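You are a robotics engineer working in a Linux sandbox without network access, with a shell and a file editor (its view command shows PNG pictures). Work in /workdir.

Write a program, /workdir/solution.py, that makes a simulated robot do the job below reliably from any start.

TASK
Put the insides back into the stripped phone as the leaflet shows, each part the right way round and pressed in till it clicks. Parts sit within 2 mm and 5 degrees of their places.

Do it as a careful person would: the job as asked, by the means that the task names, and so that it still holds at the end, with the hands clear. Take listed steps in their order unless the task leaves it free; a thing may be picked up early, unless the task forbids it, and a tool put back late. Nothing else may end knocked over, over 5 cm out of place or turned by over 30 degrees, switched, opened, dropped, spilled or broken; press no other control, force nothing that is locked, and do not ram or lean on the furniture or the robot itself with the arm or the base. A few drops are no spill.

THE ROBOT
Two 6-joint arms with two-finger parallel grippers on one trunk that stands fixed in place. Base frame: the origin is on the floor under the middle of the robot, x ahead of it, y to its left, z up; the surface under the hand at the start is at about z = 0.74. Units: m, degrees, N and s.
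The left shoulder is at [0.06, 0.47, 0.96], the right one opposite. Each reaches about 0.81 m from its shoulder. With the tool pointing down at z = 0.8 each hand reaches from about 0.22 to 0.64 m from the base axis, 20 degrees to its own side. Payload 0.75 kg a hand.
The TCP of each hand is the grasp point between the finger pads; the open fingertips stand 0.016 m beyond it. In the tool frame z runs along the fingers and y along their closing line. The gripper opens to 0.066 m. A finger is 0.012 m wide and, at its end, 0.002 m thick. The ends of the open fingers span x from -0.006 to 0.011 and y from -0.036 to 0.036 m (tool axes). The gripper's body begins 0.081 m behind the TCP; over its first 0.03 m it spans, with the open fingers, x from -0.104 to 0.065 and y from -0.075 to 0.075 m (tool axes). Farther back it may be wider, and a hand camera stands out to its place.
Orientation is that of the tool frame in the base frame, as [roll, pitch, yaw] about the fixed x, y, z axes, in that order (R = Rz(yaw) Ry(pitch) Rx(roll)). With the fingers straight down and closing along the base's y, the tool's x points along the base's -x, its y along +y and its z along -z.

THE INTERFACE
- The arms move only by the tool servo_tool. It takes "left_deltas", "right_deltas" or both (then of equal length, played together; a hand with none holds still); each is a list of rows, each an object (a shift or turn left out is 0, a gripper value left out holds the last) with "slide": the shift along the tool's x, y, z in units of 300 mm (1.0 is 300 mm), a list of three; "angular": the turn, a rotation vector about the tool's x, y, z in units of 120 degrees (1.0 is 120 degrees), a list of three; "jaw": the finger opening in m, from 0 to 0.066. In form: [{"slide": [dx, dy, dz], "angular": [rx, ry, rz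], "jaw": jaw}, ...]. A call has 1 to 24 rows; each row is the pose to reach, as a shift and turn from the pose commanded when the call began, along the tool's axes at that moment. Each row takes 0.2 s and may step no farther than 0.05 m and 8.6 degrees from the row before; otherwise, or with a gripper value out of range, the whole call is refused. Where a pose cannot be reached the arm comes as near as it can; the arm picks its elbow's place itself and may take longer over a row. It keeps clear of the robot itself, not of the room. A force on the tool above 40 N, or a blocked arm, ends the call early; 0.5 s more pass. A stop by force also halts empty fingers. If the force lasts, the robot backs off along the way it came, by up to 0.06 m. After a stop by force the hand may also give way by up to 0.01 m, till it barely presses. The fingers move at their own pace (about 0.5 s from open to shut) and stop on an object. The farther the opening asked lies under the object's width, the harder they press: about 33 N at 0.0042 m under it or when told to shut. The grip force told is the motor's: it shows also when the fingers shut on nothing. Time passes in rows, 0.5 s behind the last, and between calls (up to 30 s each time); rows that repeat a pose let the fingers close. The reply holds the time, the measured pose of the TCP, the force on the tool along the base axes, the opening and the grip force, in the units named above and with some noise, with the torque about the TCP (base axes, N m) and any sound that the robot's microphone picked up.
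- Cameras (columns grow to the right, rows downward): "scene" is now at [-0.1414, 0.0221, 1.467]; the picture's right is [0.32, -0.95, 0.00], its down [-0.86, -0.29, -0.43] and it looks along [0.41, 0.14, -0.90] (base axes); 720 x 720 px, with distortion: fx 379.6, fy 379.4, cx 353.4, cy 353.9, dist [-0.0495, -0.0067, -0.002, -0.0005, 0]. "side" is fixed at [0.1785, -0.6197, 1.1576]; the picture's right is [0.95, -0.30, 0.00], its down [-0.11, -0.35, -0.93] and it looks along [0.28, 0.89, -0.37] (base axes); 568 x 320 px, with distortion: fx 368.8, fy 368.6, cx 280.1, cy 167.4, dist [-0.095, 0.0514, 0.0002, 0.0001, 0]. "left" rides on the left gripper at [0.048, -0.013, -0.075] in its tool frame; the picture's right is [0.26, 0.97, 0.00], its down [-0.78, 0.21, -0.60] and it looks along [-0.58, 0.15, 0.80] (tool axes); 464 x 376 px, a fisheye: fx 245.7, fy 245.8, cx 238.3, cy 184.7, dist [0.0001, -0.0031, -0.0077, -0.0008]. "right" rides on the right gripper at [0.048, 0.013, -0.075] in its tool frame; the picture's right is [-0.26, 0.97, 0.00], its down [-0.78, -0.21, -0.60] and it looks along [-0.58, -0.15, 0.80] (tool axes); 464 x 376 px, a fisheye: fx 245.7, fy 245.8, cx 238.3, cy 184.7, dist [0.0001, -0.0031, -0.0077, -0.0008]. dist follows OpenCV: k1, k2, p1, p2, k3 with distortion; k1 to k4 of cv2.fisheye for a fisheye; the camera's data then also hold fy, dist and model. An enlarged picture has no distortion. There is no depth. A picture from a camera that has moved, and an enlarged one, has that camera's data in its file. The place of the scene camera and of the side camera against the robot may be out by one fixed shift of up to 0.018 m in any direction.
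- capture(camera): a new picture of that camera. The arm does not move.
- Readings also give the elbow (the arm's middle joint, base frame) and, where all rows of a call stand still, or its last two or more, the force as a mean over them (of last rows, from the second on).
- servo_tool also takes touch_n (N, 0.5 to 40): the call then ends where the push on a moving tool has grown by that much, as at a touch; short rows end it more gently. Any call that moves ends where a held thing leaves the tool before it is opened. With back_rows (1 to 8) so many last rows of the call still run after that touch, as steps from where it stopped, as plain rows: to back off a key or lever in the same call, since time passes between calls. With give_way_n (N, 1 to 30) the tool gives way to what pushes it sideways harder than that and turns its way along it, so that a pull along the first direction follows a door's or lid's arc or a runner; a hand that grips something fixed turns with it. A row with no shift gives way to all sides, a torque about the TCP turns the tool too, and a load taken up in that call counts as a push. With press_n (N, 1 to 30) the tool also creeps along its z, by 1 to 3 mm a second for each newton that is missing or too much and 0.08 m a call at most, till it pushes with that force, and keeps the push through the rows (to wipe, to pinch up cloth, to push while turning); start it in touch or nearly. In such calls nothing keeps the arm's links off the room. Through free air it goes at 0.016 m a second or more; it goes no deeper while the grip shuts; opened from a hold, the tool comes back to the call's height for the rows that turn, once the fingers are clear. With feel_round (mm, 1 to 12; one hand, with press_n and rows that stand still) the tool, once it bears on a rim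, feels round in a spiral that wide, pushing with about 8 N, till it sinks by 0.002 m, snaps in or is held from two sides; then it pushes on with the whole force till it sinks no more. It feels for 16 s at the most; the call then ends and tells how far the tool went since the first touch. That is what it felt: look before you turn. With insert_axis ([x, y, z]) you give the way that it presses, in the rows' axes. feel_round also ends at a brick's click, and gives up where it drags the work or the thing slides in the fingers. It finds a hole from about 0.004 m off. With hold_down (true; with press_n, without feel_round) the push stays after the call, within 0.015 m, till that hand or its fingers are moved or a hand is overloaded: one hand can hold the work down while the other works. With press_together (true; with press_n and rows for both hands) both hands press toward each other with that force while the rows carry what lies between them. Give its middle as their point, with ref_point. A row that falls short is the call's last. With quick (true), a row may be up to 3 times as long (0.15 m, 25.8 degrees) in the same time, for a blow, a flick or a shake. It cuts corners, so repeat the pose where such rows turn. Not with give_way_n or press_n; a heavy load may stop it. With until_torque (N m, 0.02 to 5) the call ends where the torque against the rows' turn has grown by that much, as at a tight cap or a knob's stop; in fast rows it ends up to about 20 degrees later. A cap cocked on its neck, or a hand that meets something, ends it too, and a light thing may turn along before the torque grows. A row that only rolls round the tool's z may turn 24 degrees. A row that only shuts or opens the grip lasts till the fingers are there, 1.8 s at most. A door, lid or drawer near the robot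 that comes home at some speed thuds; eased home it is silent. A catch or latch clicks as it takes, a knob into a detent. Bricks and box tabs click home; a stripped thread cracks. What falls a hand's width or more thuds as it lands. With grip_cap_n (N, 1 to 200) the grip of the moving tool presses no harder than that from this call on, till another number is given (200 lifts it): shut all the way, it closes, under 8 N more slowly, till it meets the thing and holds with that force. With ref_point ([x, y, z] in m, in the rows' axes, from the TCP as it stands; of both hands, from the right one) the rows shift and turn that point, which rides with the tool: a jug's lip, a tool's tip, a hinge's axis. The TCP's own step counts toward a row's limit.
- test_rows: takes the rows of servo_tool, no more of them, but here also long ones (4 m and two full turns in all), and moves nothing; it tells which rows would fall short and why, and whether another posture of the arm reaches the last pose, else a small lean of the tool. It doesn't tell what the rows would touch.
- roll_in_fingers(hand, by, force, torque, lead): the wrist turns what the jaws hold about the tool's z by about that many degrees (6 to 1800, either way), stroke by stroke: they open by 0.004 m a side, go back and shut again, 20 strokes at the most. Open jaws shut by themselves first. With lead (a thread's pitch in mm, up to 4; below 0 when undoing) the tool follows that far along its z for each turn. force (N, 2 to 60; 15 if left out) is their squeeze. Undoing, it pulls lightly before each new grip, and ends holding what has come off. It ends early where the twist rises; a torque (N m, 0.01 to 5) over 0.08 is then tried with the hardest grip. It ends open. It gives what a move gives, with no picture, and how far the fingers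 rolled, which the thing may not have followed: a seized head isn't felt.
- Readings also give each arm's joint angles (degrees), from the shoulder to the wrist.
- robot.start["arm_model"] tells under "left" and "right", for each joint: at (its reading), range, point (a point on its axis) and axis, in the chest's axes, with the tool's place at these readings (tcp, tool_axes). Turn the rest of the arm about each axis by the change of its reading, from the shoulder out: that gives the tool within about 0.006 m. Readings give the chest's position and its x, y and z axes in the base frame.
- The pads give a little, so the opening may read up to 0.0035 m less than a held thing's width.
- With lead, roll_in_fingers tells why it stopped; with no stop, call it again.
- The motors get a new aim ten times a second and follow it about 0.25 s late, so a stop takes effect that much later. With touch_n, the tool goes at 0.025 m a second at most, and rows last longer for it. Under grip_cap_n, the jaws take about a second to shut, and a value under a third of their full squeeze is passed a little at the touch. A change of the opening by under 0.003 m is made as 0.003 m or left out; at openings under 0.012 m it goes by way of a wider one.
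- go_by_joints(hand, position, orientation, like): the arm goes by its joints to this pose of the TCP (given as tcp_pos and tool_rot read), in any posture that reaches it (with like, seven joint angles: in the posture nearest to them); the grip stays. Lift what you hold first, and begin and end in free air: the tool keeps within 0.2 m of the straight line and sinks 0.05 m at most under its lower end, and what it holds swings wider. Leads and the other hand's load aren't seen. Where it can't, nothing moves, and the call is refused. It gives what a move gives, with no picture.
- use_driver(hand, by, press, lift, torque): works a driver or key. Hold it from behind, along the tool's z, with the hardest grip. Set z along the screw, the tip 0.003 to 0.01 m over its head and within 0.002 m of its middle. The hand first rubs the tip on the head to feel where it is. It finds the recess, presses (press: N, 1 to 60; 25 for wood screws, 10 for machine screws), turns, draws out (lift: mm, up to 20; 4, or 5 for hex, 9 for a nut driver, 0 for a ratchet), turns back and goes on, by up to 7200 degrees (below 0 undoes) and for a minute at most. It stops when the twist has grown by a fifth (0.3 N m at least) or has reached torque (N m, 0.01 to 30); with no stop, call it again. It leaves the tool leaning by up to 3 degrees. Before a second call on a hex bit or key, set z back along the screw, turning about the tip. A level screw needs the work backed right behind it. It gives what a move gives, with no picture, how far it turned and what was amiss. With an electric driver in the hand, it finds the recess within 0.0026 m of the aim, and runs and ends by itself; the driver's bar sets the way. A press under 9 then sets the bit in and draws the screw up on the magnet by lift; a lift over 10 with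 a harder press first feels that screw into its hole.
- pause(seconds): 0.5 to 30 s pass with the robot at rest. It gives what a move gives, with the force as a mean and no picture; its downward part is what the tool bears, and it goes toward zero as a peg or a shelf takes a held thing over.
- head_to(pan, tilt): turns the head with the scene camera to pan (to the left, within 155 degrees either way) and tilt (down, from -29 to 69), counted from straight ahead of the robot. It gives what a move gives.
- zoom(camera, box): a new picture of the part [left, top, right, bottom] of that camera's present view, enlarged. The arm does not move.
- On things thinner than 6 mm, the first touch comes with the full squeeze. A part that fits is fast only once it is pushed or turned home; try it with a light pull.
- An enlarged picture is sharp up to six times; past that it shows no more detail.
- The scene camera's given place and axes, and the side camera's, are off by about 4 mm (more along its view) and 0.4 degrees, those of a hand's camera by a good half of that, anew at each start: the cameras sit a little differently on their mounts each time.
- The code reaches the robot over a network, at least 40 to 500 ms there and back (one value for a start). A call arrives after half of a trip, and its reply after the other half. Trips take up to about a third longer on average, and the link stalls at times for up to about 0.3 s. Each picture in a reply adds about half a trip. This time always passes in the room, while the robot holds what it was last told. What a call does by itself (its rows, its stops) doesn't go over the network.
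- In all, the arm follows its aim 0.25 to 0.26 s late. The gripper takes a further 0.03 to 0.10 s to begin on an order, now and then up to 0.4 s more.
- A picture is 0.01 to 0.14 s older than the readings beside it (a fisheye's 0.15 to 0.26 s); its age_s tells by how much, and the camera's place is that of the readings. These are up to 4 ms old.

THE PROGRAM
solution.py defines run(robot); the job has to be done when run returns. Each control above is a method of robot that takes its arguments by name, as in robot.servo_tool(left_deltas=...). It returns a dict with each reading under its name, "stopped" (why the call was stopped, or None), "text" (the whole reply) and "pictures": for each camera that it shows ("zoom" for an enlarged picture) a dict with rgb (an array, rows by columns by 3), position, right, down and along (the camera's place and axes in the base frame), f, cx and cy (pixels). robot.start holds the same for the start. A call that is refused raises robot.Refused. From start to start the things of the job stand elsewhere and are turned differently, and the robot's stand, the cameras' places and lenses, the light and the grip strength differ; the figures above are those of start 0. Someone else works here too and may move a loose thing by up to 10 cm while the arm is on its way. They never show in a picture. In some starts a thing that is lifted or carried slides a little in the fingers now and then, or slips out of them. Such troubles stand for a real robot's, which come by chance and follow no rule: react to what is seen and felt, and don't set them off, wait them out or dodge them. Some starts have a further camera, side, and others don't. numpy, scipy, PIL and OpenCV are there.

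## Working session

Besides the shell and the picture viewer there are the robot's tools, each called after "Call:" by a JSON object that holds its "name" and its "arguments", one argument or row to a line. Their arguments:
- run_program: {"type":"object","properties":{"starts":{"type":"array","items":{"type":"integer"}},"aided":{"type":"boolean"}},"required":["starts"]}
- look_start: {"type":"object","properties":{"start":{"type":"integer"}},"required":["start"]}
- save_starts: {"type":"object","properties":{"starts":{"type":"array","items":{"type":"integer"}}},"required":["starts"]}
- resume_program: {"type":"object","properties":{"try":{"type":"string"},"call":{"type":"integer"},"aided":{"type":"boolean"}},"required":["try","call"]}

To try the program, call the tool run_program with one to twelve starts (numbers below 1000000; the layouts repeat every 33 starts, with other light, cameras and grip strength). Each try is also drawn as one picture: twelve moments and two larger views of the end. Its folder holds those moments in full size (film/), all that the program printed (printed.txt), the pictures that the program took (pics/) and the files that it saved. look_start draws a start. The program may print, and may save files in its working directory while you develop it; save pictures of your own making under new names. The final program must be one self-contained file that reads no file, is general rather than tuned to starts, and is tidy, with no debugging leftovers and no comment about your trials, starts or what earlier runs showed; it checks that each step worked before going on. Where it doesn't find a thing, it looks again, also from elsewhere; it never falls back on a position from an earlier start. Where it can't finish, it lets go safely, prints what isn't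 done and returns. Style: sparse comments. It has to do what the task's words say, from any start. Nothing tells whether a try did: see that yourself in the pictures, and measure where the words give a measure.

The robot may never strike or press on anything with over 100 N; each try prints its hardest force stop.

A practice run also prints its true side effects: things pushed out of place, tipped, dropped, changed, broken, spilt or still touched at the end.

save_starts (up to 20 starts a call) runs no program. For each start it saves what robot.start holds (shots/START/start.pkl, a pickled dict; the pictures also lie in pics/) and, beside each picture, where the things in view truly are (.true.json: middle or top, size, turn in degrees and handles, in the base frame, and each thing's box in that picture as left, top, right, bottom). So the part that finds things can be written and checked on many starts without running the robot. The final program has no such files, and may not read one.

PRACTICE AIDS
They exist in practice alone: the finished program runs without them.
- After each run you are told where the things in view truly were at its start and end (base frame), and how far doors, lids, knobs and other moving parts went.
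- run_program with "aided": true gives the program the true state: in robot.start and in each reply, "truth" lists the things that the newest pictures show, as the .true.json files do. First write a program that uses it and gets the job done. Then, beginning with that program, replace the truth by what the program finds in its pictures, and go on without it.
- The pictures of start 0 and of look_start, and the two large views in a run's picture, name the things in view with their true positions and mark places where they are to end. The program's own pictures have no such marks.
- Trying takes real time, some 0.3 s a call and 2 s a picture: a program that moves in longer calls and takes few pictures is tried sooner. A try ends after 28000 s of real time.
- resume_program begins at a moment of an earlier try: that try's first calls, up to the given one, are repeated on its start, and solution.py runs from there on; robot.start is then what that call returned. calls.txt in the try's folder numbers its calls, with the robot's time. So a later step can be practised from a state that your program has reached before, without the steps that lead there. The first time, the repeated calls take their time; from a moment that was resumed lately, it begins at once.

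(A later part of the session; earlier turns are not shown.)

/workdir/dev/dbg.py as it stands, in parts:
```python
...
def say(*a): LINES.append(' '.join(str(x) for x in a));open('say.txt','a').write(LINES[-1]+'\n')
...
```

Call:
{"name": "run_program", "arguments": {
  "starts": [34,40,58,65,44,50,55,62,45,63]
}}

```text
start 34: the program ran to its end; ended at 1918 s after 1740 calls; force stops 0; side effects: none; picture: runs/028_start34/film.png
truly, at the start (base frame, m): main board middle [0.544, 0.185, 0.751], turned -97.0 degrees; charging board middle [0.553, -0.139, 0.751], turned -97.0 degrees; earpiece middle [0.554, 0.271, 0.751], turned -97.0 degrees; front camera middle [0.55, 0.235, 0.752], turned -97.0 degrees; main camera middle [0.463, 0.186, 0.753], turned -97.0 degrees; wide camera middle [0.474, 0.275, 0.752], turned -97.0 degrees; zoom camera middle [0.469, 0.231, 0.752], turned -7.0 degrees; loudspeaker middle [0.473, -0.131, 0.751], turned -97.0 degrees; vibration motor middle [0.467, -0.176, 0.751], turned -7.0 degrees; phone battery middle [0.543, -0.212, 0.751], turned -97.0 degrees; board shield middle [0.623, 0.175, 0.75], turned -97.0 degrees; speaker cover middle [0.462, -0.22, 0.75], turned -97.0 degrees; charging coil middle [0.632, 0.245, 0.75], turned -97.0 degrees; stripped phone frame middle [0.531, 0.013, 0.76], turned -96.0 degrees; short parts rest middle [0.512, -0.182, 0.743], turned -97.0 degrees; long parts rest middle [0.548, 0.221, 0.743], turned -97.0 degrees
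truly, at the end (base frame, m): main board middle [0.525, 0.059, 0.761], turned -96.0 degrees; charging board middle [0.524, -0.054, 0.761], turned -96.0 degrees; earpiece middle [0.538, 0.081, 0.762], turned -96.0 degrees; front camera middle [0.515, 0.083, 0.762], turned -96.0 degrees; main camera middle [0.561, 0.075, 0.763], turned -96.0 degrees; wide camera middle [0.56, 0.059, 0.763], turned -96.0 degrees; zoom camera middle [0.558, 0.045, 0.763], turned -97.0 degrees; loudspeaker middle [0.51, -0.038, 0.761], turned -96.0 degrees; vibration motor middle [0.544, -0.042, 0.761], turned -96.0 degrees; phone battery middle [0.529, 0.004, 0.761], turned -96.0 degrees; board shield middle [0.525, 0.059, 0.764], turned -95.0 degrees; speaker cover middle [0.525, -0.046, 0.764], turned -96.0 degrees; charging coil middle [0.529, 0.004, 0.764], turned -97.0 degrees; green lead middle [0.359, -0.402, 0.738]; yellow lead middle [0.345, -0.547, 0.738]; green wide plug middle [0.465, -0.458, 0.741], turned -96.0 degrees
>>>> All parts have clicked in. setbacks 0 real 1511

start 40: the program ran to its end; ended at 1708 s after 1809 calls; force stops 1, the hardest at 40 N; side effects: none; picture: runs/028_start40/film.png
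truly, at the start (base frame, m): main board middle [0.54, 0.303, 0.751], turned -79.0 degrees; charging board middle [0.565, -0.018, 0.751], turned -97.0 degrees; earpiece middle [0.524, 0.387, 0.751], turned -79.0 degrees; front camera middle [0.531, 0.352, 0.751], turned -79.0 degrees; main camera middle [0.463, 0.279, 0.752], turned -79.0 degrees; wide camera middle [0.446, 0.367, 0.752], turned -79.0 degrees; zoom camera middle [0.455, 0.323, 0.752], turned 11.0 degrees; loudspeaker middle [0.485, -0.011, 0.751], turned -97.0 degrees; vibration motor middle [0.479, -0.055, 0.751], turned -7.0 degrees; phone battery middle [0.555, -0.091, 0.751], turned -97.0 degrees; board shield middle [0.619, 0.317, 0.75], turned -79.0 degrees; speaker cover middle [0.473, -0.099, 0.75], turned -97.0 degrees; charging coil middle [0.606, 0.386, 0.75], turned -79.0 degrees; short parts rest middle [0.524, -0.061, 0.742], turned -97.0 degrees; long parts rest middle [0.533, 0.338, 0.742], turned -79.0 degrees; stripped phone frame middle [0.564, 0.135, 0.76], turned -88.0 degrees
truly, at the end (base frame, m): main board middle [0.554, 0.18, 0.761], turned -88.0 degrees; charging board middle [0.567, 0.068, 0.761], turned -89.0 degrees; earpiece middle [0.563, 0.204, 0.761], turned -89.0 degrees; front camera middle [0.54, 0.203, 0.761], turned -91.0 degrees; main camera middle [0.587, 0.201, 0.763], turned -91.0 degrees; wide camera middle [0.587, 0.185, 0.762], turned -88.0 degrees; zoom camera middle [0.588, 0.171, 0.762], turned -88.0 degrees; loudspeaker middle [0.551, 0.082, 0.761], turned -88.0 degrees; vibration motor middle [0.585, 0.083, 0.761], turned -88.0 degrees; phone battery middle [0.565, 0.126, 0.761], turned -89.0 degrees; board shield middle [0.619, 0.317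, 0.75], turned -79.0 degrees; speaker cover middle [0.419, 0.08, 0.737], turned 95.0 degrees; charging coil middle [0.565, 0.126, 0.764], turned -88.0 degrees; yellow lead middle [0.458, -0.445, 0.738]; green lead middle [0.452, -0.299, 0.738]; yellow wide plug middle [0.571, -0.485, 0.74], turned -88.0 degrees
>>>> Not fitted: speaker cover, board shield. setbacks 16 real 1391

start 58: the program ran to its end; ended at 646 s after 754 calls; force stops 1, the hardest at 76 N; side effects: none; picture: runs/028_start58/film.png
truly, at the start (base frame, m): main board middle [0.54, 0.229, 0.753], turned -89.0 degrees; charging board middle [0.512, -0.113, 0.753], turned -94.0 degrees; earpiece middle [0.539, 0.315, 0.754], turned -89.0 degrees; front camera middle [0.54, 0.279, 0.754], turned -89.0 degrees; main camera middle [0.46, 0.219, 0.755], turned -89.0 degrees; wide camera middle [0.459, 0.309, 0.755], turned -89.0 degrees; zoom camera middle [0.46, 0.264, 0.755], turned 1.0 degrees; loudspeaker middle [0.432, -0.11, 0.753], turned -94.0 degrees; vibration motor middle [0.428, -0.155, 0.753], turned -4.0 degrees; phone battery middle [0.506, -0.187, 0.753], turned -94.0 degrees; board shield middle [0.62, 0.23, 0.752], turned -89.0 degrees; speaker cover middle [0.425, -0.199, 0.752], turned -94.0 degrees; charging coil middle [0.619, 0.3, 0.752], turned -89.0 degrees; long parts rest middle [0.54, 0.265, 0.745], turned -89.0 degrees; stripped phone frame middle [0.532, 0.061, 0.762], turned -94.0 degrees; short parts rest middle [0.473, -0.158, 0.745], turned -94.0 degrees
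truly, at the end (base frame, m): main board middle [0.526, 0.106, 0.763], turned -94.0 degrees; charging board middle [0.526, -0.006, 0.763], turned -94.0 degrees; earpiece middle [0.539, 0.315, 0.754], turned -89.0 degrees; front camera middle [0.54, 0.279, 0.754], turned -89.0 degrees; main camera middle [0.46, 0.219, 0.755], turned -89.0 degrees; wide camera middle [0.459, 0.309, 0.755], turned -89.0 degrees; zoom camera middle [0.46, 0.264, 0.755], turned 1.0 degrees; loudspeaker middle [0.432, -0.11, 0.753], turned -94.0 degrees; vibration motor middle [0.428, -0.155, 0.753], turned -4.0 degrees; phone battery middle [0.506, -0.187, 0.753], turned -94.0 degrees; board shield middle [0.62, 0.23, 0.752], turned -89.0 degrees; speaker cover middle [0.425, -0.199, 0.752], turned -94.0 degrees; charging coil middle [0.619, 0.3, 0.752], turned -89.0 degrees; yellow lead middle [0.358, -0.502, 0.741]; green lead middle [0.37, -0.357, 0.741]; yellow slim plug middle [0.472, -0.466, 0.742], turned -94.0 degrees
>>>> Not fitted: charging board, front camera, earpiece, main camera, wide camera, zoom ca setbacks 15 real 491

start 65: the program ran to its end; ended at 2074 s after 2476 calls; force stops 0; side effects: none; picture: runs/028_start65/film.png
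truly, at the start (base frame, m): main board middle [0.515, 0.259, 0.748], turned -92.0 degrees; charging board middle [0.507, -0.081, 0.748], turned -94.0 degrees; earpiece middle [0.517, 0.345, 0.748], turned -92.0 degrees; front camera middle [0.516, 0.309, 0.748], turned -92.0 degrees; main camera middle [0.434, 0.253, 0.749], turned -92.0 degrees; wide camera middle [0.437, 0.343, 0.749], turned -92.0 degrees; zoom camera middle [0.436, 0.298, 0.749], turned -2.0 degrees; loudspeaker middle [0.427, -0.078, 0.748], turned -94.0 degrees; vibration motor middle [0.424, -0.123, 0.748], turned -4.0 degrees; phone battery middle [0.502, -0.155, 0.748], turned -94.0 degrees; board shield middle [0.594, 0.257, 0.747], turned -92.0 degrees; speaker cover middle [0.421, -0.167, 0.747], turned -94.0 degrees; charging coil middle [0.597, 0.327, 0.747], turned -92.0 degrees; short parts rest middle [0.469, -0.126, 0.739], turned -94.0 degrees; long parts rest middle [0.516, 0.295, 0.739], turned -92.0 degrees; stripped phone frame middle [0.55, 0.074, 0.757], turned -90.0 degrees
truly, at the end (base frame, m): main board middle [0.539, 0.119, 0.758], turned -90.0 degrees; charging board middle [0.548, 0.007, 0.758], turned -90.0 degrees; earpiece middle [0.55, 0.142, 0.758], turned -89.0 degrees; front camera middle [0.527, 0.142, 0.758], turned -91.0 degrees; main camera middle [0.573, 0.139, 0.759], turned -89.0 degrees; wide camera middle [0.573, 0.123, 0.759], turned -90.0 degrees; zoom camera middle [0.573, 0.108, 0.759], turned -90.0 degrees; loudspeaker middle [0.533, 0.021, 0.758], turned -91.0 degrees; vibration motor middle [0.567, 0.021, 0.758], turned -90.0 degrees; phone battery middle [0.549, 0.064, 0.758], turned -90.0 degrees; board shield middle [0.539, 0.119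, 0.76], turned -90.0 degrees; speaker cover middle [0.548, 0.014, 0.76], turned -91.0 degrees; charging coil middle [0.549, 0.064, 0.761], turned -90.0 degrees; yellow lead middle [0.417, -0.501, 0.735]; green lead middle [0.417, -0.355, 0.735]; yellow slim plug middle [0.527, -0.456, 0.737], turned -90.0 degrees
>>>> All parts have clicked in. setbacks 12 real 1626

start 44: the program ran to its end; ended at 1324 s after 1356 calls; force stops 0; side effects: none; picture: runs/028_start44/film.png
truly, at the start (base frame, m): main board middle [0.511, 0.246, 0.752], turned -98.0 degrees; charging board middle [0.568, -0.089, 0.752], turned -84.0 degrees; earpiece middle [0.523, 0.331, 0.753], turned -98.0 degrees; main camera middle [0.43, 0.248, 0.754], turned -98.0 degrees; wide camera middle [0.443, 0.337, 0.754], turned -98.0 degrees; zoom camera middle [0.436, 0.293, 0.754], turned -8.0 degrees; loudspeaker middle [0.489, -0.1, 0.752], turned -84.0 degrees; vibration motor middle [0.494, -0.145, 0.752], turned 6.0 degrees; phone battery middle [0.576, -0.162, 0.753], turned -84.0 degrees; board shield middle [0.59, 0.234, 0.751], turned -98.0 degrees; speaker cover middle [0.499, -0.189, 0.751], turned -84.0 degrees; charging coil middle [0.6, 0.304, 0.751], turned -98.0 degrees; stripped phone frame middle [0.536, 0.077, 0.761], turned -90.0 degrees; short parts rest middle [0.539, -0.14, 0.744], turned -84.0 degrees; long parts rest middle [0.516, 0.281, 0.744], turned -98.0 degrees; green slim plug middle [0.519, -0.309, 0.742], turned -90.0 degrees
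truly, at the end (base frame, m): main board middle [0.525, 0.122, 0.762], turned -89.0 degrees; charging board middle [0.536, 0.01, 0.762], turned -89.0 degrees; earpiece middle [0.535, 0.145, 0.763], turned -92.0 degrees; main camera middle [0.559, 0.142, 0.764], turned -89.0 degrees; wide camera middle [0.559, 0.126, 0.764], turned -88.0 degrees; zoom camera middle [0.415, 0.051, 0.741], turned -7.0 degrees; loudspeaker middle [0.489, -0.1, 0.752], turned -84.0 degrees; vibration motor middle [0.494, -0.145, 0.752], turned 6.0 degrees; phone battery middle [0.576, -0.162, 0.753], turned -84.0 degrees; board shield middle [0.59, 0.234, 0.751], turned -98.0 degrees; speaker cover middle [0.499, -0.189, 0.751], turned -84.0 degrees; charging coil middle [0.6, 0.304, 0.751], turned -98.0 degrees; yellow lead middle [0.41, -0.499, 0.74]; green lead middle [0.409, -0.354, 0.74]; yellow slim plug middle [0.52, -0.454, 0.742], turned -90.0 degrees; green wide plug middle [0.521, -0.399, 0.742], turned -90.0 degrees
>>>> Not fitted: zoom camera, vibration motor, loudspeaker, battery, charging coil, speake setbacks 16 real 1103

start 50: the program ran to its end; ended at 1063 s after 1165 calls; force stops 0; side effects: none; picture: runs/028_start50/film.png
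truly, at the start (base frame, m): main board middle [0.36, 0.266, 0.761], turned -98.0 degrees; charging board middle [0.35, -0.058, 0.761], turned -93.0 degrees; earpiece middle [0.372, 0.351, 0.762], turned -98.0 degrees; front camera middle [0.367, 0.316, 0.762], turned -98.0 degrees; main camera middle [0.28, 0.268, 0.763], turned -98.0 degrees; wide camera middle [0.292, 0.358, 0.763], turned -98.0 degrees; zoom camera middle [0.286, 0.313, 0.763], turned -8.0 degrees; loudspeaker middle [0.27, -0.057, 0.761], turned -93.0 degrees; vibration motor middle [0.268, -0.102, 0.761], turned -3.0 degrees; phone battery middle [0.346, -0.132, 0.762], turned -93.0 degrees; board shield middle [0.439, 0.255, 0.76], turned -98.0 degrees; speaker cover middle [0.265, -0.146, 0.76], turned -93.0 degrees; charging coil middle [0.449, 0.324, 0.76], turned -98.0 degrees; stripped phone frame middle [0.362, 0.093, 0.77], turned -95.0 degrees; short parts rest middle [0.313, -0.104, 0.753], turned -93.0 degrees; long parts rest middle [0.365, 0.302, 0.753], turned -98.0 degrees
truly, at the end (base frame, m): main board middle [0.356, 0.139, 0.771], turned -95.0 degrees; charging board middle [0.356, 0.026, 0.771], turned -96.0 degrees; earpiece middle [0.369, 0.161, 0.772], turned -93.0 degrees; front camera middle [0.346, 0.163, 0.772], turned -95.0 degrees; main camera middle [0.392, 0.156, 0.773], turned -95.0 degrees; wide camera middle [0.39, 0.14, 0.773], turned -95.0 degrees; zoom camera middle [0.389, 0.125, 0.773], turned -93.0 degrees; loudspeaker middle [0.27, -0.064, 0.758], turned -93.0 degrees; vibration motor middle [0.376, 0.038, 0.771], turned -95.0 degrees; phone battery middle [0.346, -0.132, 0.762], turned -93.0 degrees; board shield middle [0.439, 0.255, 0.76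], turned -98.0 degrees; speaker cover middle [0.265, -0.146, 0.76], turned -93.0 degrees; charging coil middle [0.449, 0.324, 0.76], turned -98.0 degrees; docked phone middle [0.429, -0.49, 0.781], turned -95.0 degrees; yellow slim plug middle [0.297, -0.434, 0.75], turned -95.0 degrees; docked phone middle [0.436, -0.4, 0.781], turned -95.0 degrees
>>>> Not fitted: loudspeaker, battery, charging coil, speaker cover, board shield. setbacks 19 real 974

start 55: the program ran to its end; ended at 1057 s after 1097 calls; force stops 1, the hardest at 40 N; side effects: none; picture: runs/028_start55/film.png
truly, at the start (base frame, m): main board middle [0.59, 0.295, 0.75], turned -83.0 degrees; charging board middle [0.622, -0.04, 0.75], turned -87.0 degrees; earpiece middle [0.579, 0.381, 0.751], turned -83.0 degrees; front camera middle [0.584, 0.345, 0.751], turned -83.0 degrees; main camera middle [0.511, 0.277, 0.752], turned -83.0 degrees; wide camera middle [0.5, 0.366, 0.752], turned -83.0 degrees; zoom camera middle [0.506, 0.321, 0.752], turned 7.0 degrees; loudspeaker middle [0.543, -0.047, 0.75], turned -87.0 degrees; vibration motor middle [0.545, -0.091, 0.75], turned 3.0 degrees; phone battery middle [0.626, -0.113, 0.75], turned -87.0 degrees; board shield middle [0.669, 0.305, 0.749], turned -83.0 degrees; speaker cover middle [0.547, -0.135, 0.749], turned -87.0 degrees; charging coil middle [0.661, 0.374, 0.749], turned -83.0 degrees; long parts rest middle [0.585, 0.331, 0.742], turned -83.0 degrees; stripped phone frame middle [0.603, 0.133, 0.759], turned -87.0 degrees; short parts rest middle [0.59, -0.089, 0.742], turned -87.0 degrees
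truly, at the end (base frame, m): main board middle [0.59, 0.177, 0.76], turned -87.0 degrees; charging board middle [0.607, 0.066, 0.76], turned -86.0 degrees; earpiece middle [0.599, 0.201, 0.761], turned -86.0 degrees; front camera middle [0.576, 0.2, 0.761], turned -86.0 degrees; main camera middle [0.623, 0.199, 0.762], turned -89.0 degrees; wide camera middle [0.624, 0.183, 0.762], turned -86.0 degrees; zoom camera middle [0.625, 0.169, 0.762], turned -85.0 degrees; loudspeaker middle [0.543, -0.047, 0.75], turned -87.0 degrees; vibration motor middle [0.51, 0.097, 0.737], turned 85.0 degrees; phone battery middle [0.626, -0.113, 0.75], turned -87.0 degrees; board shield middle [0.669, 0.305, 0.749], turned -83.0 degrees; speaker cover middle [0.547, -0.135, 0.749], turned -87.0 degrees; charging coil middle [0.661, 0.374, 0.749], turned -83.0 degrees; yellow lead middle [0.501, -0.448, 0.737]; green lead middle [0.494, -0.303, 0.737]; yellow wide plug middle [0.614, -0.488, 0.74], turned -87.0 degrees
>>>> Not fitted: vibration motor, loudspeaker, battery, charging coil, speaker cover, boar setbacks 17 real 989

start 62: the program ran to its end; ended at 1529 s after 1463 calls; force stops 0; side effects: none; picture: runs/028_start62/film.png
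truly, at the start (base frame, m): main board middle [0.407, 0.336, 0.757], turned -85.0 degrees; charging board middle [0.444, 0.0, 0.757], turned -90.0 degrees; earpiece middle [0.4, 0.422, 0.757], turned -85.0 degrees; front camera middle [0.403, 0.386, 0.757], turned -85.0 degrees; main camera middle [0.328, 0.321, 0.758], turned -85.0 degrees; wide camera middle [0.321, 0.411, 0.758], turned -85.0 degrees; zoom camera middle [0.325, 0.366, 0.758], turned 5.0 degrees; loudspeaker middle [0.364, -0.003, 0.757], turned -90.0 degrees; vibration motor middle [0.364, -0.048, 0.757], turned 0.0 degrees; phone battery middle [0.444, -0.074, 0.757], turned -90.0 degrees; board shield middle [0.487, 0.343, 0.756], turned -85.0 degrees; speaker cover middle [0.364, -0.092, 0.756], turned -90.0 degrees; charging coil middle [0.481, 0.413, 0.756], turned -85.0 degrees; long parts rest middle [0.404, 0.372, 0.748], turned -85.0 degrees; short parts rest middle [0.409, -0.048, 0.748], turned -90.0 degrees; stripped phone frame middle [0.449, 0.164, 0.766], turned -83.0 degrees
truly, at the end (base frame, m): main board middle [0.434, 0.208, 0.767], turned -84.0 degrees; charging board middle [0.455, 0.098, 0.767], turned -83.0 degrees; earpiece middle [0.442, 0.232, 0.767], turned -84.0 degrees; front camera middle [0.419, 0.23, 0.767], turned -84.0 degrees; main camera middle [0.465, 0.231, 0.768], turned -83.0 degrees; wide camera middle [0.467, 0.216, 0.768], turned -84.0 degrees; zoom camera middle [0.469, 0.201, 0.768], turned -84.0 degrees; loudspeaker middle [0.439, 0.11, 0.767], turned -84.0 degrees; vibration motor middle [0.473, 0.114, 0.767], turned -84.0 degrees; phone battery middle [0.449, 0.155, 0.767], turned -84.0 degrees; board shield middle [0.434, 0.208, 0.769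], turned -84.0 degrees; speaker cover middle [0.455, 0.105, 0.769], turned -83.0 degrees; charging coil middle [0.449, 0.155, 0.77], turned -84.0 degrees; yellow lead middle [0.385, -0.422, 0.744]; long parts rest middle [0.404, 0.372, 0.748], turned -85.0 degrees; yellow wide plug middle [0.5, -0.454, 0.746], turned -83.0 degrees
>>>> All parts have clicked in. setbacks 5 real 1233

start 45: the program ran to its end; ended at 1280 s after 1450 calls; force stops 0; side effects: none; picture: runs/028_start45/film.png
truly, at the start (base frame, m): main board middle [0.343, 0.339, 0.763], turned -85.0 degrees; charging board middle [0.414, 0.004, 0.763], turned -92.0 degrees; earpiece middle [0.336, 0.425, 0.763], turned -85.0 degrees; front camera middle [0.339, 0.389, 0.763], turned -85.0 degrees; main camera middle [0.264, 0.324, 0.764], turned -85.0 degrees; wide camera middle [0.257, 0.413, 0.764], turned -85.0 degrees; zoom camera middle [0.26, 0.369, 0.764], turned 5.0 degrees; loudspeaker middle [0.334, 0.003, 0.763], turned -92.0 degrees; vibration motor middle [0.333, -0.042, 0.763], turned -2.0 degrees; phone battery middle [0.412, -0.07, 0.763], turned -92.0 degrees; board shield middle [0.423, 0.346, 0.762], turned -85.0 degrees; speaker cover middle [0.332, -0.086, 0.762], turned -92.0 degrees; charging coil middle [0.417, 0.416, 0.762], turned -85.0 degrees; short parts rest middle [0.378, -0.043, 0.754], turned -92.0 degrees; stripped phone frame middle [0.381, 0.167, 0.772], turned -88.0 degrees; green slim plug middle [0.371, -0.218, 0.752], turned -88.0 degrees
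truly, at the end (base frame, m): main board middle [0.37, 0.212, 0.773], turned -89.0 degrees; charging board middle [0.382, 0.1, 0.773], turned -89.0 degrees; earpiece middle [0.38, 0.236, 0.773], turned -89.0 degrees; front camera middle [0.357, 0.235, 0.773], turned -89.0 degrees; main camera middle [0.404, 0.233, 0.774], turned -88.0 degrees; wide camera middle [0.404, 0.217, 0.774], turned -89.0 degrees; zoom camera middle [0.404, 0.202, 0.774], turned -89.0 degrees; loudspeaker middle [0.367, 0.114, 0.773], turned -89.0 degrees; vibration motor middle [0.401, 0.115, 0.773], turned -89.0 degrees; phone battery middle [0.381, 0.158, 0.773], turned -89.0 degrees; board shield middle [0.37, 0.212, 0.775], turned -88.0 degrees; speaker cover middle [0.382, 0.108, 0.775], turned -88.0 degrees; charging coil middle [0.381, 0.158, 0.776], turned -89.0 degrees; yellow wide plug middle [0.378, -0.453, 0.752], turned -88.0 degrees; yellow lead middle [0.266, -0.411, 0.75]; long parts rest middle [0.34, 0.375, 0.754], turned -85.0 degrees
>>>> All parts have clicked in. setbacks 3 real 1023

start 63: the program ran to its end; ended at 1977 s after 1998 calls; force stops 0; side effects: none; picture: runs/028_start63/film.png
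truly, at the start (base frame, m): main board middle [0.543, 0.317, 0.748], turned -88.0 degrees; charging board middle [0.582, -0.034, 0.748], turned -84.0 degrees; earpiece middle [0.539, 0.403, 0.748], turned -88.0 degrees; main camera middle [0.463, 0.305, 0.749], turned -88.0 degrees; wide camera middle [0.46, 0.395, 0.749], turned -88.0 degrees; zoom camera middle [0.461, 0.35, 0.749], turned 2.0 degrees; loudspeaker middle [0.503, -0.046, 0.748], turned -84.0 degrees; vibration motor middle [0.508, -0.091, 0.748], turned 6.0 degrees; phone battery middle [0.591, -0.108, 0.748], turned -84.0 degrees; board shield middle [0.623, 0.321, 0.747], turned -88.0 degrees; speaker cover middle [0.513, -0.135, 0.747], turned -84.0 degrees; charging coil middle [0.62, 0.391, 0.747], turned -88.0 degrees; short parts rest middle [0.553, -0.086, 0.739], turned -84.0 degrees; stripped phone frame middle [0.562, 0.133, 0.757], turned -88.0 degrees; long parts rest middle [0.541, 0.353, 0.739], turned -88.0 degrees; green lead middle [0.447, -0.301, 0.735]
truly, at the end (base frame, m): main board middle [0.55, 0.177, 0.758], turned -89.0 degrees; charging board middle [0.563, 0.066, 0.758], turned -88.0 degrees; earpiece middle [0.559, 0.201, 0.758], turned -88.0 degrees; front camera middle [0.536, 0.201, 0.758], turned -88.0 degrees; main camera middle [0.583, 0.199, 0.759], turned -88.0 degrees; wide camera middle [0.584, 0.183, 0.759], turned -89.0 degrees; zoom camera middle [0.584, 0.168, 0.759], turned -88.0 degrees; loudspeaker middle [0.548, 0.079, 0.758], turned -88.0 degrees; vibration motor middle [0.582, 0.081, 0.758], turned -89.0 degrees; phone battery middle [0.57, -0.099, 0.747], turned -69.0 degrees; board shield middle [0.623, 0.321, 0.747], turned -88.0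 degrees; speaker cover middle [0.516, -0.131, 0.747], turned -85.0 degrees; charging coil middle [0.62, 0.391, 0.747], turned -88.0 degrees; yellow lead middle [0.452, -0.446, 0.735]; green lead middle [0.447, -0.301, 0.735]; yellow wide plug middle [0.565, -0.487, 0.737], turned -88.0 degrees
>>>> Not fitted: battery, charging coil, speaker cover, board shield. setbacks 19 real 1512
```

```bash
cd /workdir && cat > sb.sh <<'EOF'
#!/bin/sh
# sb.sh RUNPREFIX : setbacks per start (line number, count, text)
for d in /workdir/runs/$1*; do echo "== $(basename $d) $(grep calib $d/say.txt | awk '{print $2}' | xargs)"; grep -n '>>>>' $d/say.txt | grep -v 'Not fitted\|All parts' | sed 's/>>>> //;s/; the comm.*//' | awk -F: '{n=$1;$1="";if($0==p){c++}else{if(p!="")print f,"x"c,p;p=$0;c=1;f=n}}END{if(p!="")print f,"x"c,p}' | cut -c1-130; done
EOF
cat > sl.sh <<'EOF'
#!/bin/sh
# sl.sh RUN A B : lines of say.txt
sed -n "$2,$3p" /workdir/runs/$1/say.txt | grep -v ' h ' | sed 's/  */ /g;s/\[ /[/g;s/ \]/]/g;s/; the comm.*//' | cut -c1-130
EOF
chmod +x sb.sh sl.sh; ./sb.sh 028
```

```text
== 028_start34 0.89 0.94
== 028_start40 0.93 0.94
262 x1  vibration motor  it isn't where it was
423 x1  speaker cover  the grip missed
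432 x1  speaker cover  stopped (left hand)  the held thing left the tool
442 x1  speaker cover  stopped (left hand)  the force on the tool passed its limit at 40 N (the readings are from after the stop)
455 x1  speaker cover  it isn't where it was
480 x11  speaker cover  no hand can carry it
== 028_start44 0.97 0.71
225 x1  zoom camera  it found no way there; nothing moved
254 x1  zoom camera  it isn't where it was thought to be
263 x1  zoom camera  it found no way there; nothing moved
287 x1  zoom camera  it isn't where it was thought to be
296 x1  zoom camera  it found no way there; nothing moved
320 x1  zoom camera  it isn't where it was thought to be
329 x1  zoom camera  it found no way there; nothing moved
353 x1  zoom camera  it isn't where it was thought to be
362 x2  zoom camera  it found no way there; nothing moved
415 x1  zoom camera  it isn't where it was thought to be
424 x1  zoom camera  it found no way there; nothing moved
448 x1  zoom camera  it isn't where it was thought to be
457 x1  zoom camera  it found no way there; nothing moved
481 x1  zoom camera  it isn't where it was thought to be
490 x1  zoom camera  it found no way there; nothing moved
== 028_start45 0.8
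349 x3  speaker cover  the grip missed
== 028_start50 0.73 0.6
89 x1  charging board  it isn't where it was thought to be
225 x1  zoom camera  it lies beside its seat
253 x1  zoom camera  it didn't click
295 x1  loudspeaker  the grip missed
301 x1  loudspeaker  it isn't where it was
337 x8  loudspeaker  it isn't where it was thought to be
376 x1  loudspeaker  the grip missed
380 x1  loudspeaker  it isn't where it was thought to be
386 x1  loudspeaker  the grip missed
390 x1  loudspeaker  it isn't where it was thought to be
396 x2  loudspeaker  the grip missed
== 028_start55 0.93 0.72
259 x1  vibration motor  stopped (right hand)  the force on the tool passed its limit at 40 N (the readings are from after the sto
260 x1  right hand  out of reach
293 x15  vibration motor  no hand can carry it
== 028_start58 0.87 0.94
96 x1  charging board  stopped (right hand)  the force on the tool passed its limit at 76 N (the readings are from after the stop)
109 x14  charging board  it didn't click
== 028_start62 0.81
230 x1  vibration motor  it found no way there; nothing moved
257 x1  vibration motor  it isn't where it was thought to be
402 x1  board shield  the phone's edges aren't where they should be
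422 x1  board shield  stopped (left hand)  the held thing left the tool
426 x1  board shield  it isn't where it was thought to be
== 028_start63 0.92 0.72
184 x1  main camera  it lies beside its seat
188 x1  main camera  it isn't where it was thought to be
236 x1  wide camera  it lies beside its seat
394 x1  battery  it has moved
398 x1  battery  it isn't where it was thought to be
407 x2  battery  it isn't where it was
450 x1  battery  it has moved
455 x1  battery  it isn't where it was thought to be
462 x1  battery  it has moved
467 x1  battery  it isn't where it was thought to be
474 x1  battery  it has moved
479 x1  battery  it isn't where it was thought to be
486 x2  battery  it has moved
502 x1  battery  it isn't where it was
521 x2  battery  it isn't where it was thought to be
537 x1  battery  the grip missed
== 028_start65 0.97 0.93
110 x2  charging board  it didn't click
129 x1  charging board  it lies beside its seat
133 x1  charging board  it isn't where it was thought to be
141 x1  charging board  it has moved
145 x1  charging board  it isn't where it was thought to be
152 x4  charging board  the grip missed
175 x1  charging board  it isn't where it was thought to be
302 x1  wide camera  it isn't where it was thought to be
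```

```bash
cd /workdir && ./sl.sh 028_start58 64 112; echo; ./sl.sh 028_start65 62 135
```

```text
 v42 r short r35 s0.93 [-0.21 0.39 0.24 0.02 -0.01 -0.02]
 v43 r chargi r12 s0.72 [0.06 -0.15 -0.69 0.11 0. 0.]
 v44 r chargi r4 s0.70 [-0.12 -0.3 0.54 -0.08 -0.08 0.05]
 v45 r chargi r2 s0.73 [0.13 0.07 -0.19 -0.1 -0.06 -0.01]
 grip 53.1 13.6
 held [-0.02 -0.08 -0.51 0.26 0.42 0.3] call 153
 v46 r phone r35 s0.84 [0.15 2.53 0.78 0.07 -0.31 -0.05]
 v47 r chargi r2 s0.79 [0.37 0.09 0. 0.07 0.01 -0.42]
 v48 r frame r2 s0.93 [-0.1 0.15 -0.35 -0.14 0.14 0.09]
 v50 r chargi r2 s0.76 [-0.03 -0.02 0. 0.15 -0.04 -0.]
 v51 r frame r2 s0.97 [0.26 -0.5 -0.06 -0.08 -0.06 -0.41]
 v53 r chargi r2 s0.78 [0.02 0.02 0. 0.09 -0.02 -0.06]
 v54 r frame r2 s0.95 [-0.06 -0.24 0.06 0.05 0.02 -0.09]
 settle 24 [-0.06 -0.09 -0.23 0.32 -0.38 -0.18]
 v56 r chargi r2 s0.78 [0.01 0. 0. 0.07 -0.02 0.]
 v57 r frame r2 s0.90 [0.17 -0.06 -0.23 -0.06 0. 0.05]
 v59 r chargi r2 s0.79 [-0.05 0. -0. 0.05 0.06 0.07]
 v60 r frame r2 s0.95 [-0.23 0.37 0.17 0.1 0.02 -0.01]
 v62 r chargi r2 s0.79 [0.05 0. 0. 0.06 -0.02 -0.08]
 v63 r frame r2 s0.90 [0.3 0.01 0.01 -0.02 -0. 0.02]
 v65 r chargi r2 s0.81 [-0.04 0. -0. 0.04 0.05 0.08]
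 v66 r frame r2 s0.95 [-0.1 0.27 -0.24 0.02 -0.02 0.11]
 == released [0.19 -0.34 1. 0. 0. -0.1]
 PRESS
 v68 r phone r35 s0.82 [-0.2 -0.25 -0.28 0.41 0.29 -0.05]
 v69 r frame r2 s0.92 [0.3 0.12 -0.01 0.18 0.12 -0.08]
 v71 r chargi r4 s0.80 [0.11 -0.14 0.01 -0.01 -0.01 -0.18]
 F [1.9 0.5 10.5] at [-0.66 0.3 -0.12]
 F [3.7 3. 13.6] at [-0.11 0.03 -0.54]
 F [2.7 1.1 21.4] at [-0.15 0.41 -0.82]
 F [-0.7 1. 21.2] at [0.09 0.2 -0.83]
 !! call 204 t 225.0 ['heard: snap'] stopped (right hand): the force on the tool passed its limit 0.0
>>>> charging board: stopped (right hand): the force on the tool passed its limit at 76 N (the readings are from after the stop)
 PRESS
 v72 r phone r35 s0.83 [-0.64 0.71 0.2 -0.24 -0.18 0.47]
 v73 r frame r2 s0.95 [0.32 0.29 -0.22 0.2 0.13 0.17]
 v75 r chargi r4 s0.78 [-0.01 -0.01 0. -0.09 -0.11 0.19]
 F [1.6 0.6 11.4] at [0.38 -0.89 -1.03]
 F [4.9 4.3 15.3] at [0.44 -0.71 -1.12]
 F [2.6 2. 17.5] at [0.68 -0.91 -1.12]
 F [2.9 2.7 20.5] at [0.79 -1.01 -1.12]
 F [1.6 2.4 23.9] at [1.04 -1.55 -1.34]
 F [6. 7.1 26.7] at [1.05 -1.66 -1.34]
 F [-3.2 -3.5 3.4] at [0.85 -1.87 -0.84]
 == click False
>>>> charging board: it didn't click
 PRESS
 v76 r phone r35 s0.83 [0.48 -0.78 -0.56 -0.09 0.19 -0.34]
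 v77 r frame r2 s0.93 [-0.11 0.38 0.48 0.11 -0.14 0.17]

 F [1.6 -0.9 12.] at [0.66 0.05 -0.49]
 F [1.8 -1.2 18.1] at [0.48 -0.08 -0.7]
 !! call 136 t 148.1 ['heard: snap'] 0.0
 F [9.9 -9.4 17.] at [0.5 0.02 -1.29]
 F [-3.7 2.5 0.] at [-0.77 -1.26 -0.91]
 == click True
## PICK charging board r yaw0 lean10 off0 h-0.4 gap10 cost0.0 to [50. -150. -19.] t 3.7 real 172
 calib 0.93 [-46.52 12.54 94.28]
 v47 r short r35 s0.95 [8.38 -7.42 -7.32 2.09 -2.49 5.93]
 v48 r short r35 s0.94 [-0.47 -0.09 1.08 0.13 -0.14 0.06]
 v49 r chargi r12 s0.79 [0.26 0.13 -0.41 0. -0.01 0.04]
 v50 r chargi r4 s0.79 [-0.33 -0.51 0.48 -0.04 -0.03 0.25]
 v51 r chargi r2 s0.76 [-0.13 0.3 -0.06 -0.02 -0.03 -0.02]
 grip 53.1 15.3
 held [0.17 0.28 0.08 0.12 0.11 0.21] call 219
 v52 r phone r35 s0.73 [0.4 1.52 0.69 0.4 0.6 -0.07]
 feel [47.61 -149.71 -19.08]
 == released [-17.62 -149.43 -23. 0. 0. 0.22]
## PICK charging board l yaw-90 lean30 off20 h0.2 gap10 cost4.0 to [67. 0. 5.9] t 156.4 real 211
 v53 l short r35 s0.85 [6.03 -6.88 0.35 -0.87 -1.54 -1.42]
 v54 l chargi r12 s0.80 [1.28 0.57 0.38 0.03 -0.02 -0.38]
 v55 l chargi r4 s0.79 [0.14 -0.97 -1.24 -0.07 -0.02 -0.1]
 feel [51.71 -165.73 -18.11]
 v56 l chargi r2 s0.73 [-0.13 0.05 -0.01 -0.27 0.02 -0.15]
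 grip 10.2 15.3
 held [0.89 0.43 0.14 0.25 -0.37 -0.41] call 262
 v57 l phone r35 s0.86 [-2.65 2.86 2.54 1.69 0.57 0.57]
 settle 19 [-0.53 -0.1 0.07 0.18 -0.17 0.51]
 v58 l chargi r2 s0.76 [-0.63 0.79 -0.01 -0.15 0. -0.24]
 v59 l frame r2 s0.89 [0.74 0.09 -0.59 -0.82 0.12 0.13]
 settle 26 [-0.18 0.21 -0.11 0.27 -0.27 0.04]
 v61 l chargi r2 s0.79 [-0.11 -0. -0. -0.29 -0. 0.03]
 v62 l frame r2 s0.95 [-0.02 0.36 0.03 0.01 0. 0.08]
 v64 l chargi r2 s0.77 [-0.02 0.01 0. -0.15 0.01 0.07]
 v65 l frame r2 s0.90 [-0.02 0.09 -0.11 0.01 -0.01 0.03]
 == released [0.11 -0.2 1. 0. 0. 0.19]
 PRESS
 v67 l phone r35 s0.82 [-1.98 0.13 -0.19 0.25 0.36 0.6]
 v68 l frame r2 s0.88 [0.28 -0.29 -0.15 -0.14 -0.12 -0.12]
 v70 l chargi r4 s0.55 [-0.08 -0.17 0. -0.02 -0.08 -1.05]
 F [2.8 -1.7 6.8] at [-0.77 -0.15 0.28]
 F [4.2 -3.6 14.5] at [-0.94 -0.45 -0.72]
 F [2.4 -2.3 17.] at [-0.96 -0.46 -0.91]
 F [5.8 -5.6 19.5] at [-1.06 -0.56 -1.02]
 F [5.2 -5.3 21.9] at [-1. -0.55 -1.11]
 F [7.8 -7.3 28.6] at [-0.97 -0.25 -1.21]
 F [1.4 0.4 7.4] at [-0.78 -0.32 0.]
 == click False
>>>> charging board: it didn't click
 PRESS
 v71 l phone r35 s0.80 [-0.06 0.15 0.06 0.32 -0.06 0.04]
 v72 l frame r2 s0.89 [-0.15 -0.11 -0.18 -0.26 0.12 -0.06]
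 v74 l chargi r4 s0.53 [0. 0.08 0. -0.07 -0.01 -1.28]
 F [-1.2 1.3 9.6] at [0.21 1.04 -0.17]
 F [5.2 -5.3 14.2] at [0.13 1.06 -0.54]
 F [1.8 -2.2 16.7] at [-0.18 0.6 -0.68]
 F [6.8 -7.6 25.] at [-0.47 0.82 -1.17]
 F [5.8 -4.6 27.2] at [-0.46 0.7 -1.17]
 F [8.2 -8.8 27.9] at [-0.47 0.69 -1.27]
 F [-1.5 1. 6.9] at [-0.19 0.71 0.53]
 == click False
>>>> charging board: it didn't click
 PRESS
 v75 l phone r35 s0.81 [-0.39 0.28 0.22 0.32 -0.04 0.18]
 v76 l frame r2 s0.89 [0.53 -0.13 -0.31 -0.36 0.05 -0.13]
 v78 l chargi r4 s0.51 [0.09 0.04 0. -0.01 -0.05 -1.56]
 v79 l chargi r8 s0.57 [-2.08 1.12 7.33 8.68 -9.44 1.65]
>>>> charging board: it lies beside its seat
## PICK charging board l yaw-90 lean30 off20 h-0.4 gap10 cost3.1 to [67. 0. 5.9] t 361.5 real 339
 v80 l phone r35 s0.79 [3.95 -4.79 0.62 -0.23 -0.55 -1.52]
 v81 l chargi r12 s0.70 [1.62 -1.76 -5.39 -0.06 0.11 -0.33]
>>>> charging board: it isn't where it was thought to be
## PICK charging board l yaw-90 lean30 off0 h0.6 gap5 cost4.8 to [67. 0. 5.9] t 368.5 real 346
 v82 l phone r35 s0.81 [-0.43 0.65 0.74 0.03 -0.01 0.14]
```

```bash
cd /workdir && ./sl.sh 028_start44 214 226; echo; ./sl.sh 028_start62 220 231; echo;  ./sl.sh 028_start62 390 428; echo; ./sl.sh 028_start55 248 262; echo; ./sl.sh 028_start40 250 263;  ./sl.sh 028_start40 408 456
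```

```text
 !! call 733 t 790.2 ['heard: snap'] 0.0
 F [3.6 -2.8 14.1] at [-0.35 0.83 -1.73]
 F [-6.1 3.9 0.7] at [-0.94 -0.68 0.06]
 == click True
## PICK zoom camera l yaw180 lean10 off0 h2.8 gap10 cost0.0 to [-34.5 24.5 5.9] t 792.9 real 679
 v159 l long r35 s0.94 [1.84 0. 0.88 -0.22 0.12 -1.06]
 v160 l zoom c r12 s0.76 [-0.18 -0.33 -0.16 0.07 -0.26 0.27]
 v161 l zoom c r4 s0.71 [0.01 -0.8 0.57 -0.12 -0.16 -0.07]
 v162 l zoom c r2 s0.71 [0.03 0.01 0.16 -0.18 0.1 -0.05]
 grip 17.3 12.4
 held [0.33 0.17 0.41 -0.03 -0.21 0.41] call 916
>>>> zoom camera: it found no way there; nothing moved
 feel [26.59 -120.08 -16.36]

 F [3.6 -1.8 11.1] at [0.15 -0.04 -1.13]
 F [-0.3 0.9 2.9] at [0.03 -0.22 -0.92]
 == click True
## PICK vibration motor l yaw180 lean10 off0 h1.0 gap10 cost0.1 to [53. 19. 5.9] t 673.7 real 539
 v156 l short r35 s0.94 [0.82 -2.89 -0.15 1.36 -0.72 0.68]
 v157 l vibrat r12 s0.78 [-0.26 -0.24 0.14 0.05 -0.16 0.52]
 v158 l vibrat r4 s0.78 [-0.16 -0.85 0.38 0.01 -0.2 -0.24]
 v159 l vibrat r2 s0.75 [0.14 0.12 0.04 -0.02 -0.12 0.03]
 grip 23.2 13.5
 held [0.18 0.19 -0.21 0.41 0.24 -0.02] call 699
>>>> vibration motor: it found no way there; nothing moved
 feel [24.73 -119.78 -19.13]

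 F [-0.2 0. 2.6] at [-0.78 -0.04 -1.27]
 == click True
## PICK board shield l yaw-90 lean10 off0 h-0.7 gap10 cost0.0 to [-45. -9.5 8.8] t 1294.0 real 1048
 v267 l long r35 s0.95 [1.31 3.12 0.57 -0.85 0.84 0.02]
 v268 l board r12 s0.73 [0.05 -0.12 0.09 0.07 0.02 0.14]
 v269 l board r4 s0.73 [0.13 0.01 -0.02 0.16 0.01 0.04]
 v270 l board r2 s0.77 [0.17 0.15 0.08 0.14 -0.03 -0.16]
 grip 31.2 13.8
 held [0.64 -0.06 0.05 0.45 0.13 -0.35] call 1275
 v271 l phone r35 s0.65 [0.99 1.06 -3.65 1.29 3.95 0.34]
 v272 l board r2 s0.78 [-0.64 0.39 -0. -0.2 0.02 0.43]
 v273 l frame r2 s0.36 [0.75 0.45 1.86 -0.09 1.04 0.57]
>>>> board shield: the phone's edges aren't where they should be
 feel [26.76 -120.34 -12.71]
## PICK board shield l yaw90 lean10 off0 h0.7 gap10 cost2.6 to [-45. -9.5 8.8] t 1346.9 real 1115
 v282 l phone r35 s0.52 [4.13 0.3 -0.81 -0.19 -2.54 2.71]
 v283 l board r12 s0.77 [-6.89 -2.25 4.01 0.05 -0.34 -2.79]
 v284 l board r4 s0.76 [-1.32 -0.5 0.2 -0.19 -0.39 -0.22]
 feel [19.25 -124.59 -18.41]
 v285 l board r2 s0.74 [-0.15 0.06 -0.02 -0.41 -0.54 -0.06]
 grip 31.2 13.5
 !! call 1046 t 1398.1 [] stopped (left hand): the held thing left the tool
>>>> board shield: stopped (left hand): the held thing left the tool
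## PICK board shield l yaw0 lean10 off0 h0.2 gap10 cost1.7 to [-45. -9.5 8.8] t 1400.2 real 1132
 v286 l phone r35 s0.67 [-9.23 0.08 0.91 -0.25 -1.98 -2.96]
 v287 l board r12 s0.79 [8.02 2.91 0.32 0.17 0.26 4.39]
>>>> board shield: it isn't where it was thought to be
## PICK board shield l yaw0 lean10 off10 h0.2 gap10 cost2.1 to [-45. -9.5 8.8] t 1404.9 real 1137
 v288 l phone r35 s0.66 [-0.05 -0.12 -0.6 0.06 0.02 0.03]

 == click True
## PICK vibration motor r yaw-90 lean25 off3 h0.3 gap10 cost6.2 to [50. -150. -19.] t 210.8 real 686
 v179 r short r35 s0.91 [6.41 -3.91 -12.96 -2.14 -2.96 -0.2]
 v180 r vibrat r12 s0.78 [0.38 -0.23 0.77 0. 0.1 -0.24]
 v181 r vibrat r4 s0.78 [0.41 0.12 0.23 0.02 -0.19 -0.11]
 v182 r vibrat r2 s0.75 [-0.06 -0.03 0.22 0.01 -0.19 0.09]
 grip 12.2 16.0
 held [-0.27 -0.15 0.48 0.75 -0.3 0.63] call 1041
 v183 r phone r35 s0.44 [-15. 2.5 20.63 -0.85 -2.78 -5.36]
 v184 r short r35 s0.90 [7.57 16.02 -16.92 0.29 -0.16 -1.35]
 !! call 869 t 904.0 [] stopped (right hand): the force on the tool passed its limit 12.2
>>>> vibration motor: stopped (right hand): the force on the tool passed its limit at 40 N (the readings are from after the stop)
>>>> right hand: out of reach

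 v185 r vibrat r2 s0.85 [-0.06 -0.3 -0.11 -0.01 -0.2 0.06]
 grip 12.2 14.7
 held [-0.4 -0.33 -0.28 0.41 0.15 0.27] call 1002
 v186 r phone r35 s0.76 [0.18 -0.48 -4.68 -2.42 -1.51 1.32]
 feel [51.81 -149.85 -16.81]
 == released [-1.77 -169.1 -23. 0. 0. 0.04]
## PICK vibration motor l yaw-90 lean20 off6 h1.0 gap10 cost0.5 to [53. 19. 5.9] t 881.9 real 738
 v187 l phone r35 s0.75 [-2.67 -5.41 -4.83 -1.44 0.1 -0.09]
 v188 l vibrat r12 s0.88 [0.74 -0.76 -0.77 0.01 -0.03 1.47]
 v189 l vibrat r4 s0.02 [-4.11 -0.71 6.05 0. -0. -8.48]
 v190 l vibrat r8 s0.01 [10.34 6.59 -10.07 0.73 -4.15 19.87]
 v191 l vibrat r35 s0.08 [-5.47 -36.1 -4.49 -2.78 1.68 -2.17]
>>>> vibration motor: it isn't where it was
 v294 r short r35 s0.95 [1.67 -0.56 -1.29 0.97 -0.03 -0.49]
 v295 r speake r12 s0.88 [0.28 0.03 0.22 -0.07 -0.01 0.08]
 v296 r speake r4 s0.81 [0.7 0.93 -0.2 -0.03 -0.02 -0.28]
 v297 r speake r2 s0.82 [-0.21 -0.17 -0.23 0.02 -0.02 0.03]
 grip 55.2 14.2
 held [0.05 -0.2 -0.06 0.2 0.41 0.54] call 1641
 v298 r phone r35 s0.70 [-1.78 1.17 0.68 -0.97 0.17 0.64]
 feel [47.37 -149.85 -16.53]
 == released [-9.03 -150.09 -26.6 0. 0. 0.02]
## PICK speaker cover l yaw-90 lean15 off10 h0.2 gap10 cost1.5 to [60. 0. 8.8] t 1484.0 real 1216
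 v299 l phone r35 s0.77 [-2.39 -5.1 -7.47 0.73 0.63 0.35]
 v300 l speake r12 s0.90 [-0.43 -1.1 2.94 -0.18 0.04 -0.83]
 v301 l speake r4 s0.89 [-1.31 1.52 0. -0.24 0.08 0.23]
 feel [50.35 -157.41 -18.23]
 v302 l speake r2 s0.76 [0.14 -0.01 -0.02 -0.04 0.43 -0.02]
>>>> speaker cover: the grip missed
## PICK speaker cover l yaw-90 lean15 off10 h-0.0 gap10 cost1.1 to [60. 0. 8.8] t 1543.8 real 1232
 v303 l phone r35 s0.75 [0.16 -0.12 -2.98 -0.1 -0.01 -0.]
 v304 l speake r12 s0.91 [0.56 -1.14 2.38 -0.08 -0.02 1.23]
 v305 l speake r4 s0.89 [-1.18 1.61 0.42 -0.1 -0. 0.23]
 feel [50.01 -155.12 -17.84]
 v306 l speake r2 s0.83 [-0.14 0.41 -0.04 0.33 0.44 0.06]
 grip 24.2 14.0
 !! call 1400 t 1565.6 [] stopped (left hand): the held thing left the tool
>>>> speaker cover: stopped (left hand): the held thing left the tool
## PICK speaker cover l yaw-90 lean15 off10 h-0.4 gap10 cost0.8 to [60. 0. 8.8] t 1567.5 real 1245
 v307 l phone r35 s0.76 [0.12 -0.2 -2.46 0.03 -0. 0.]
 v308 l speake r12 s0.90 [-0.9 -2.33 1.61 -0.08 -0.01 -0.59]
 v309 l speake r4 s0.89 [-1.13 1.69 0.02 -0.11 -0.03 0.3]
 feel [47.91 -157.29 -17.78]
 v310 l speake r2 s0.77 [-0.37 0.03 -0.02 0. 0.4 -0.06]
 settle 29 [-0.87 -1.01 -0.9 0.57 0.31 0.93]
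 grip 24.2 13.5
 !! call 1448 t 1613.1 [] stopped (left hand): the force on the tool passed its limit 10.7
>>>> speaker cover: stopped (left hand): the force on the tool passed its limit at 40 N (the readings are from after the stop)
## PICK speaker cover l yaw-90 lean15 off10 h-0.3 gap10 cost0.9 to [60. 0. 8.8] t 1615.0 real 1268
 v311 l phone r35 s0.75 [-0.14 0.21 -3.08 0. -0. 0.]
 v312 l speake r12 s0.38 [4.22 1.49 1.69 -0.04 0.01 1.92]
 v313 l speake r8 s0.38 [4.29 1.5 1.83 -0.61 -0.48 1.87]
 v314 l speake r35 s0.38 [4.25 1.47 1.64 -0.36 0.46 1.91]
 v315 l speake r4 s0.37 [-1.06 1.34 0.75 -0.06 -0.05 0.18]
 v316 l speake r8 s0.37 [-1.05 1.36 0.69 -0.27 -0.54 0.17]
 v317 l speake r35 s0.39 [-1.09 1.36 0.73 -0.37 -0.3 -179.82]
 feel [51.11 -153.2 -17.22]
 v318 l speake r2 s0.33 [0.08 0.15 -0.03 0.13 0.36 0.03]
 v319 l speake r8 s0.37 [0.14 0.25 -0.71 -0.23 -0.14 -0.03]
 v320 l speake r35 s0.39 [0.11 0.24 -0.64 -0.64 -0.14 -179.98]
>>>> speaker cover: it isn't where it was
```

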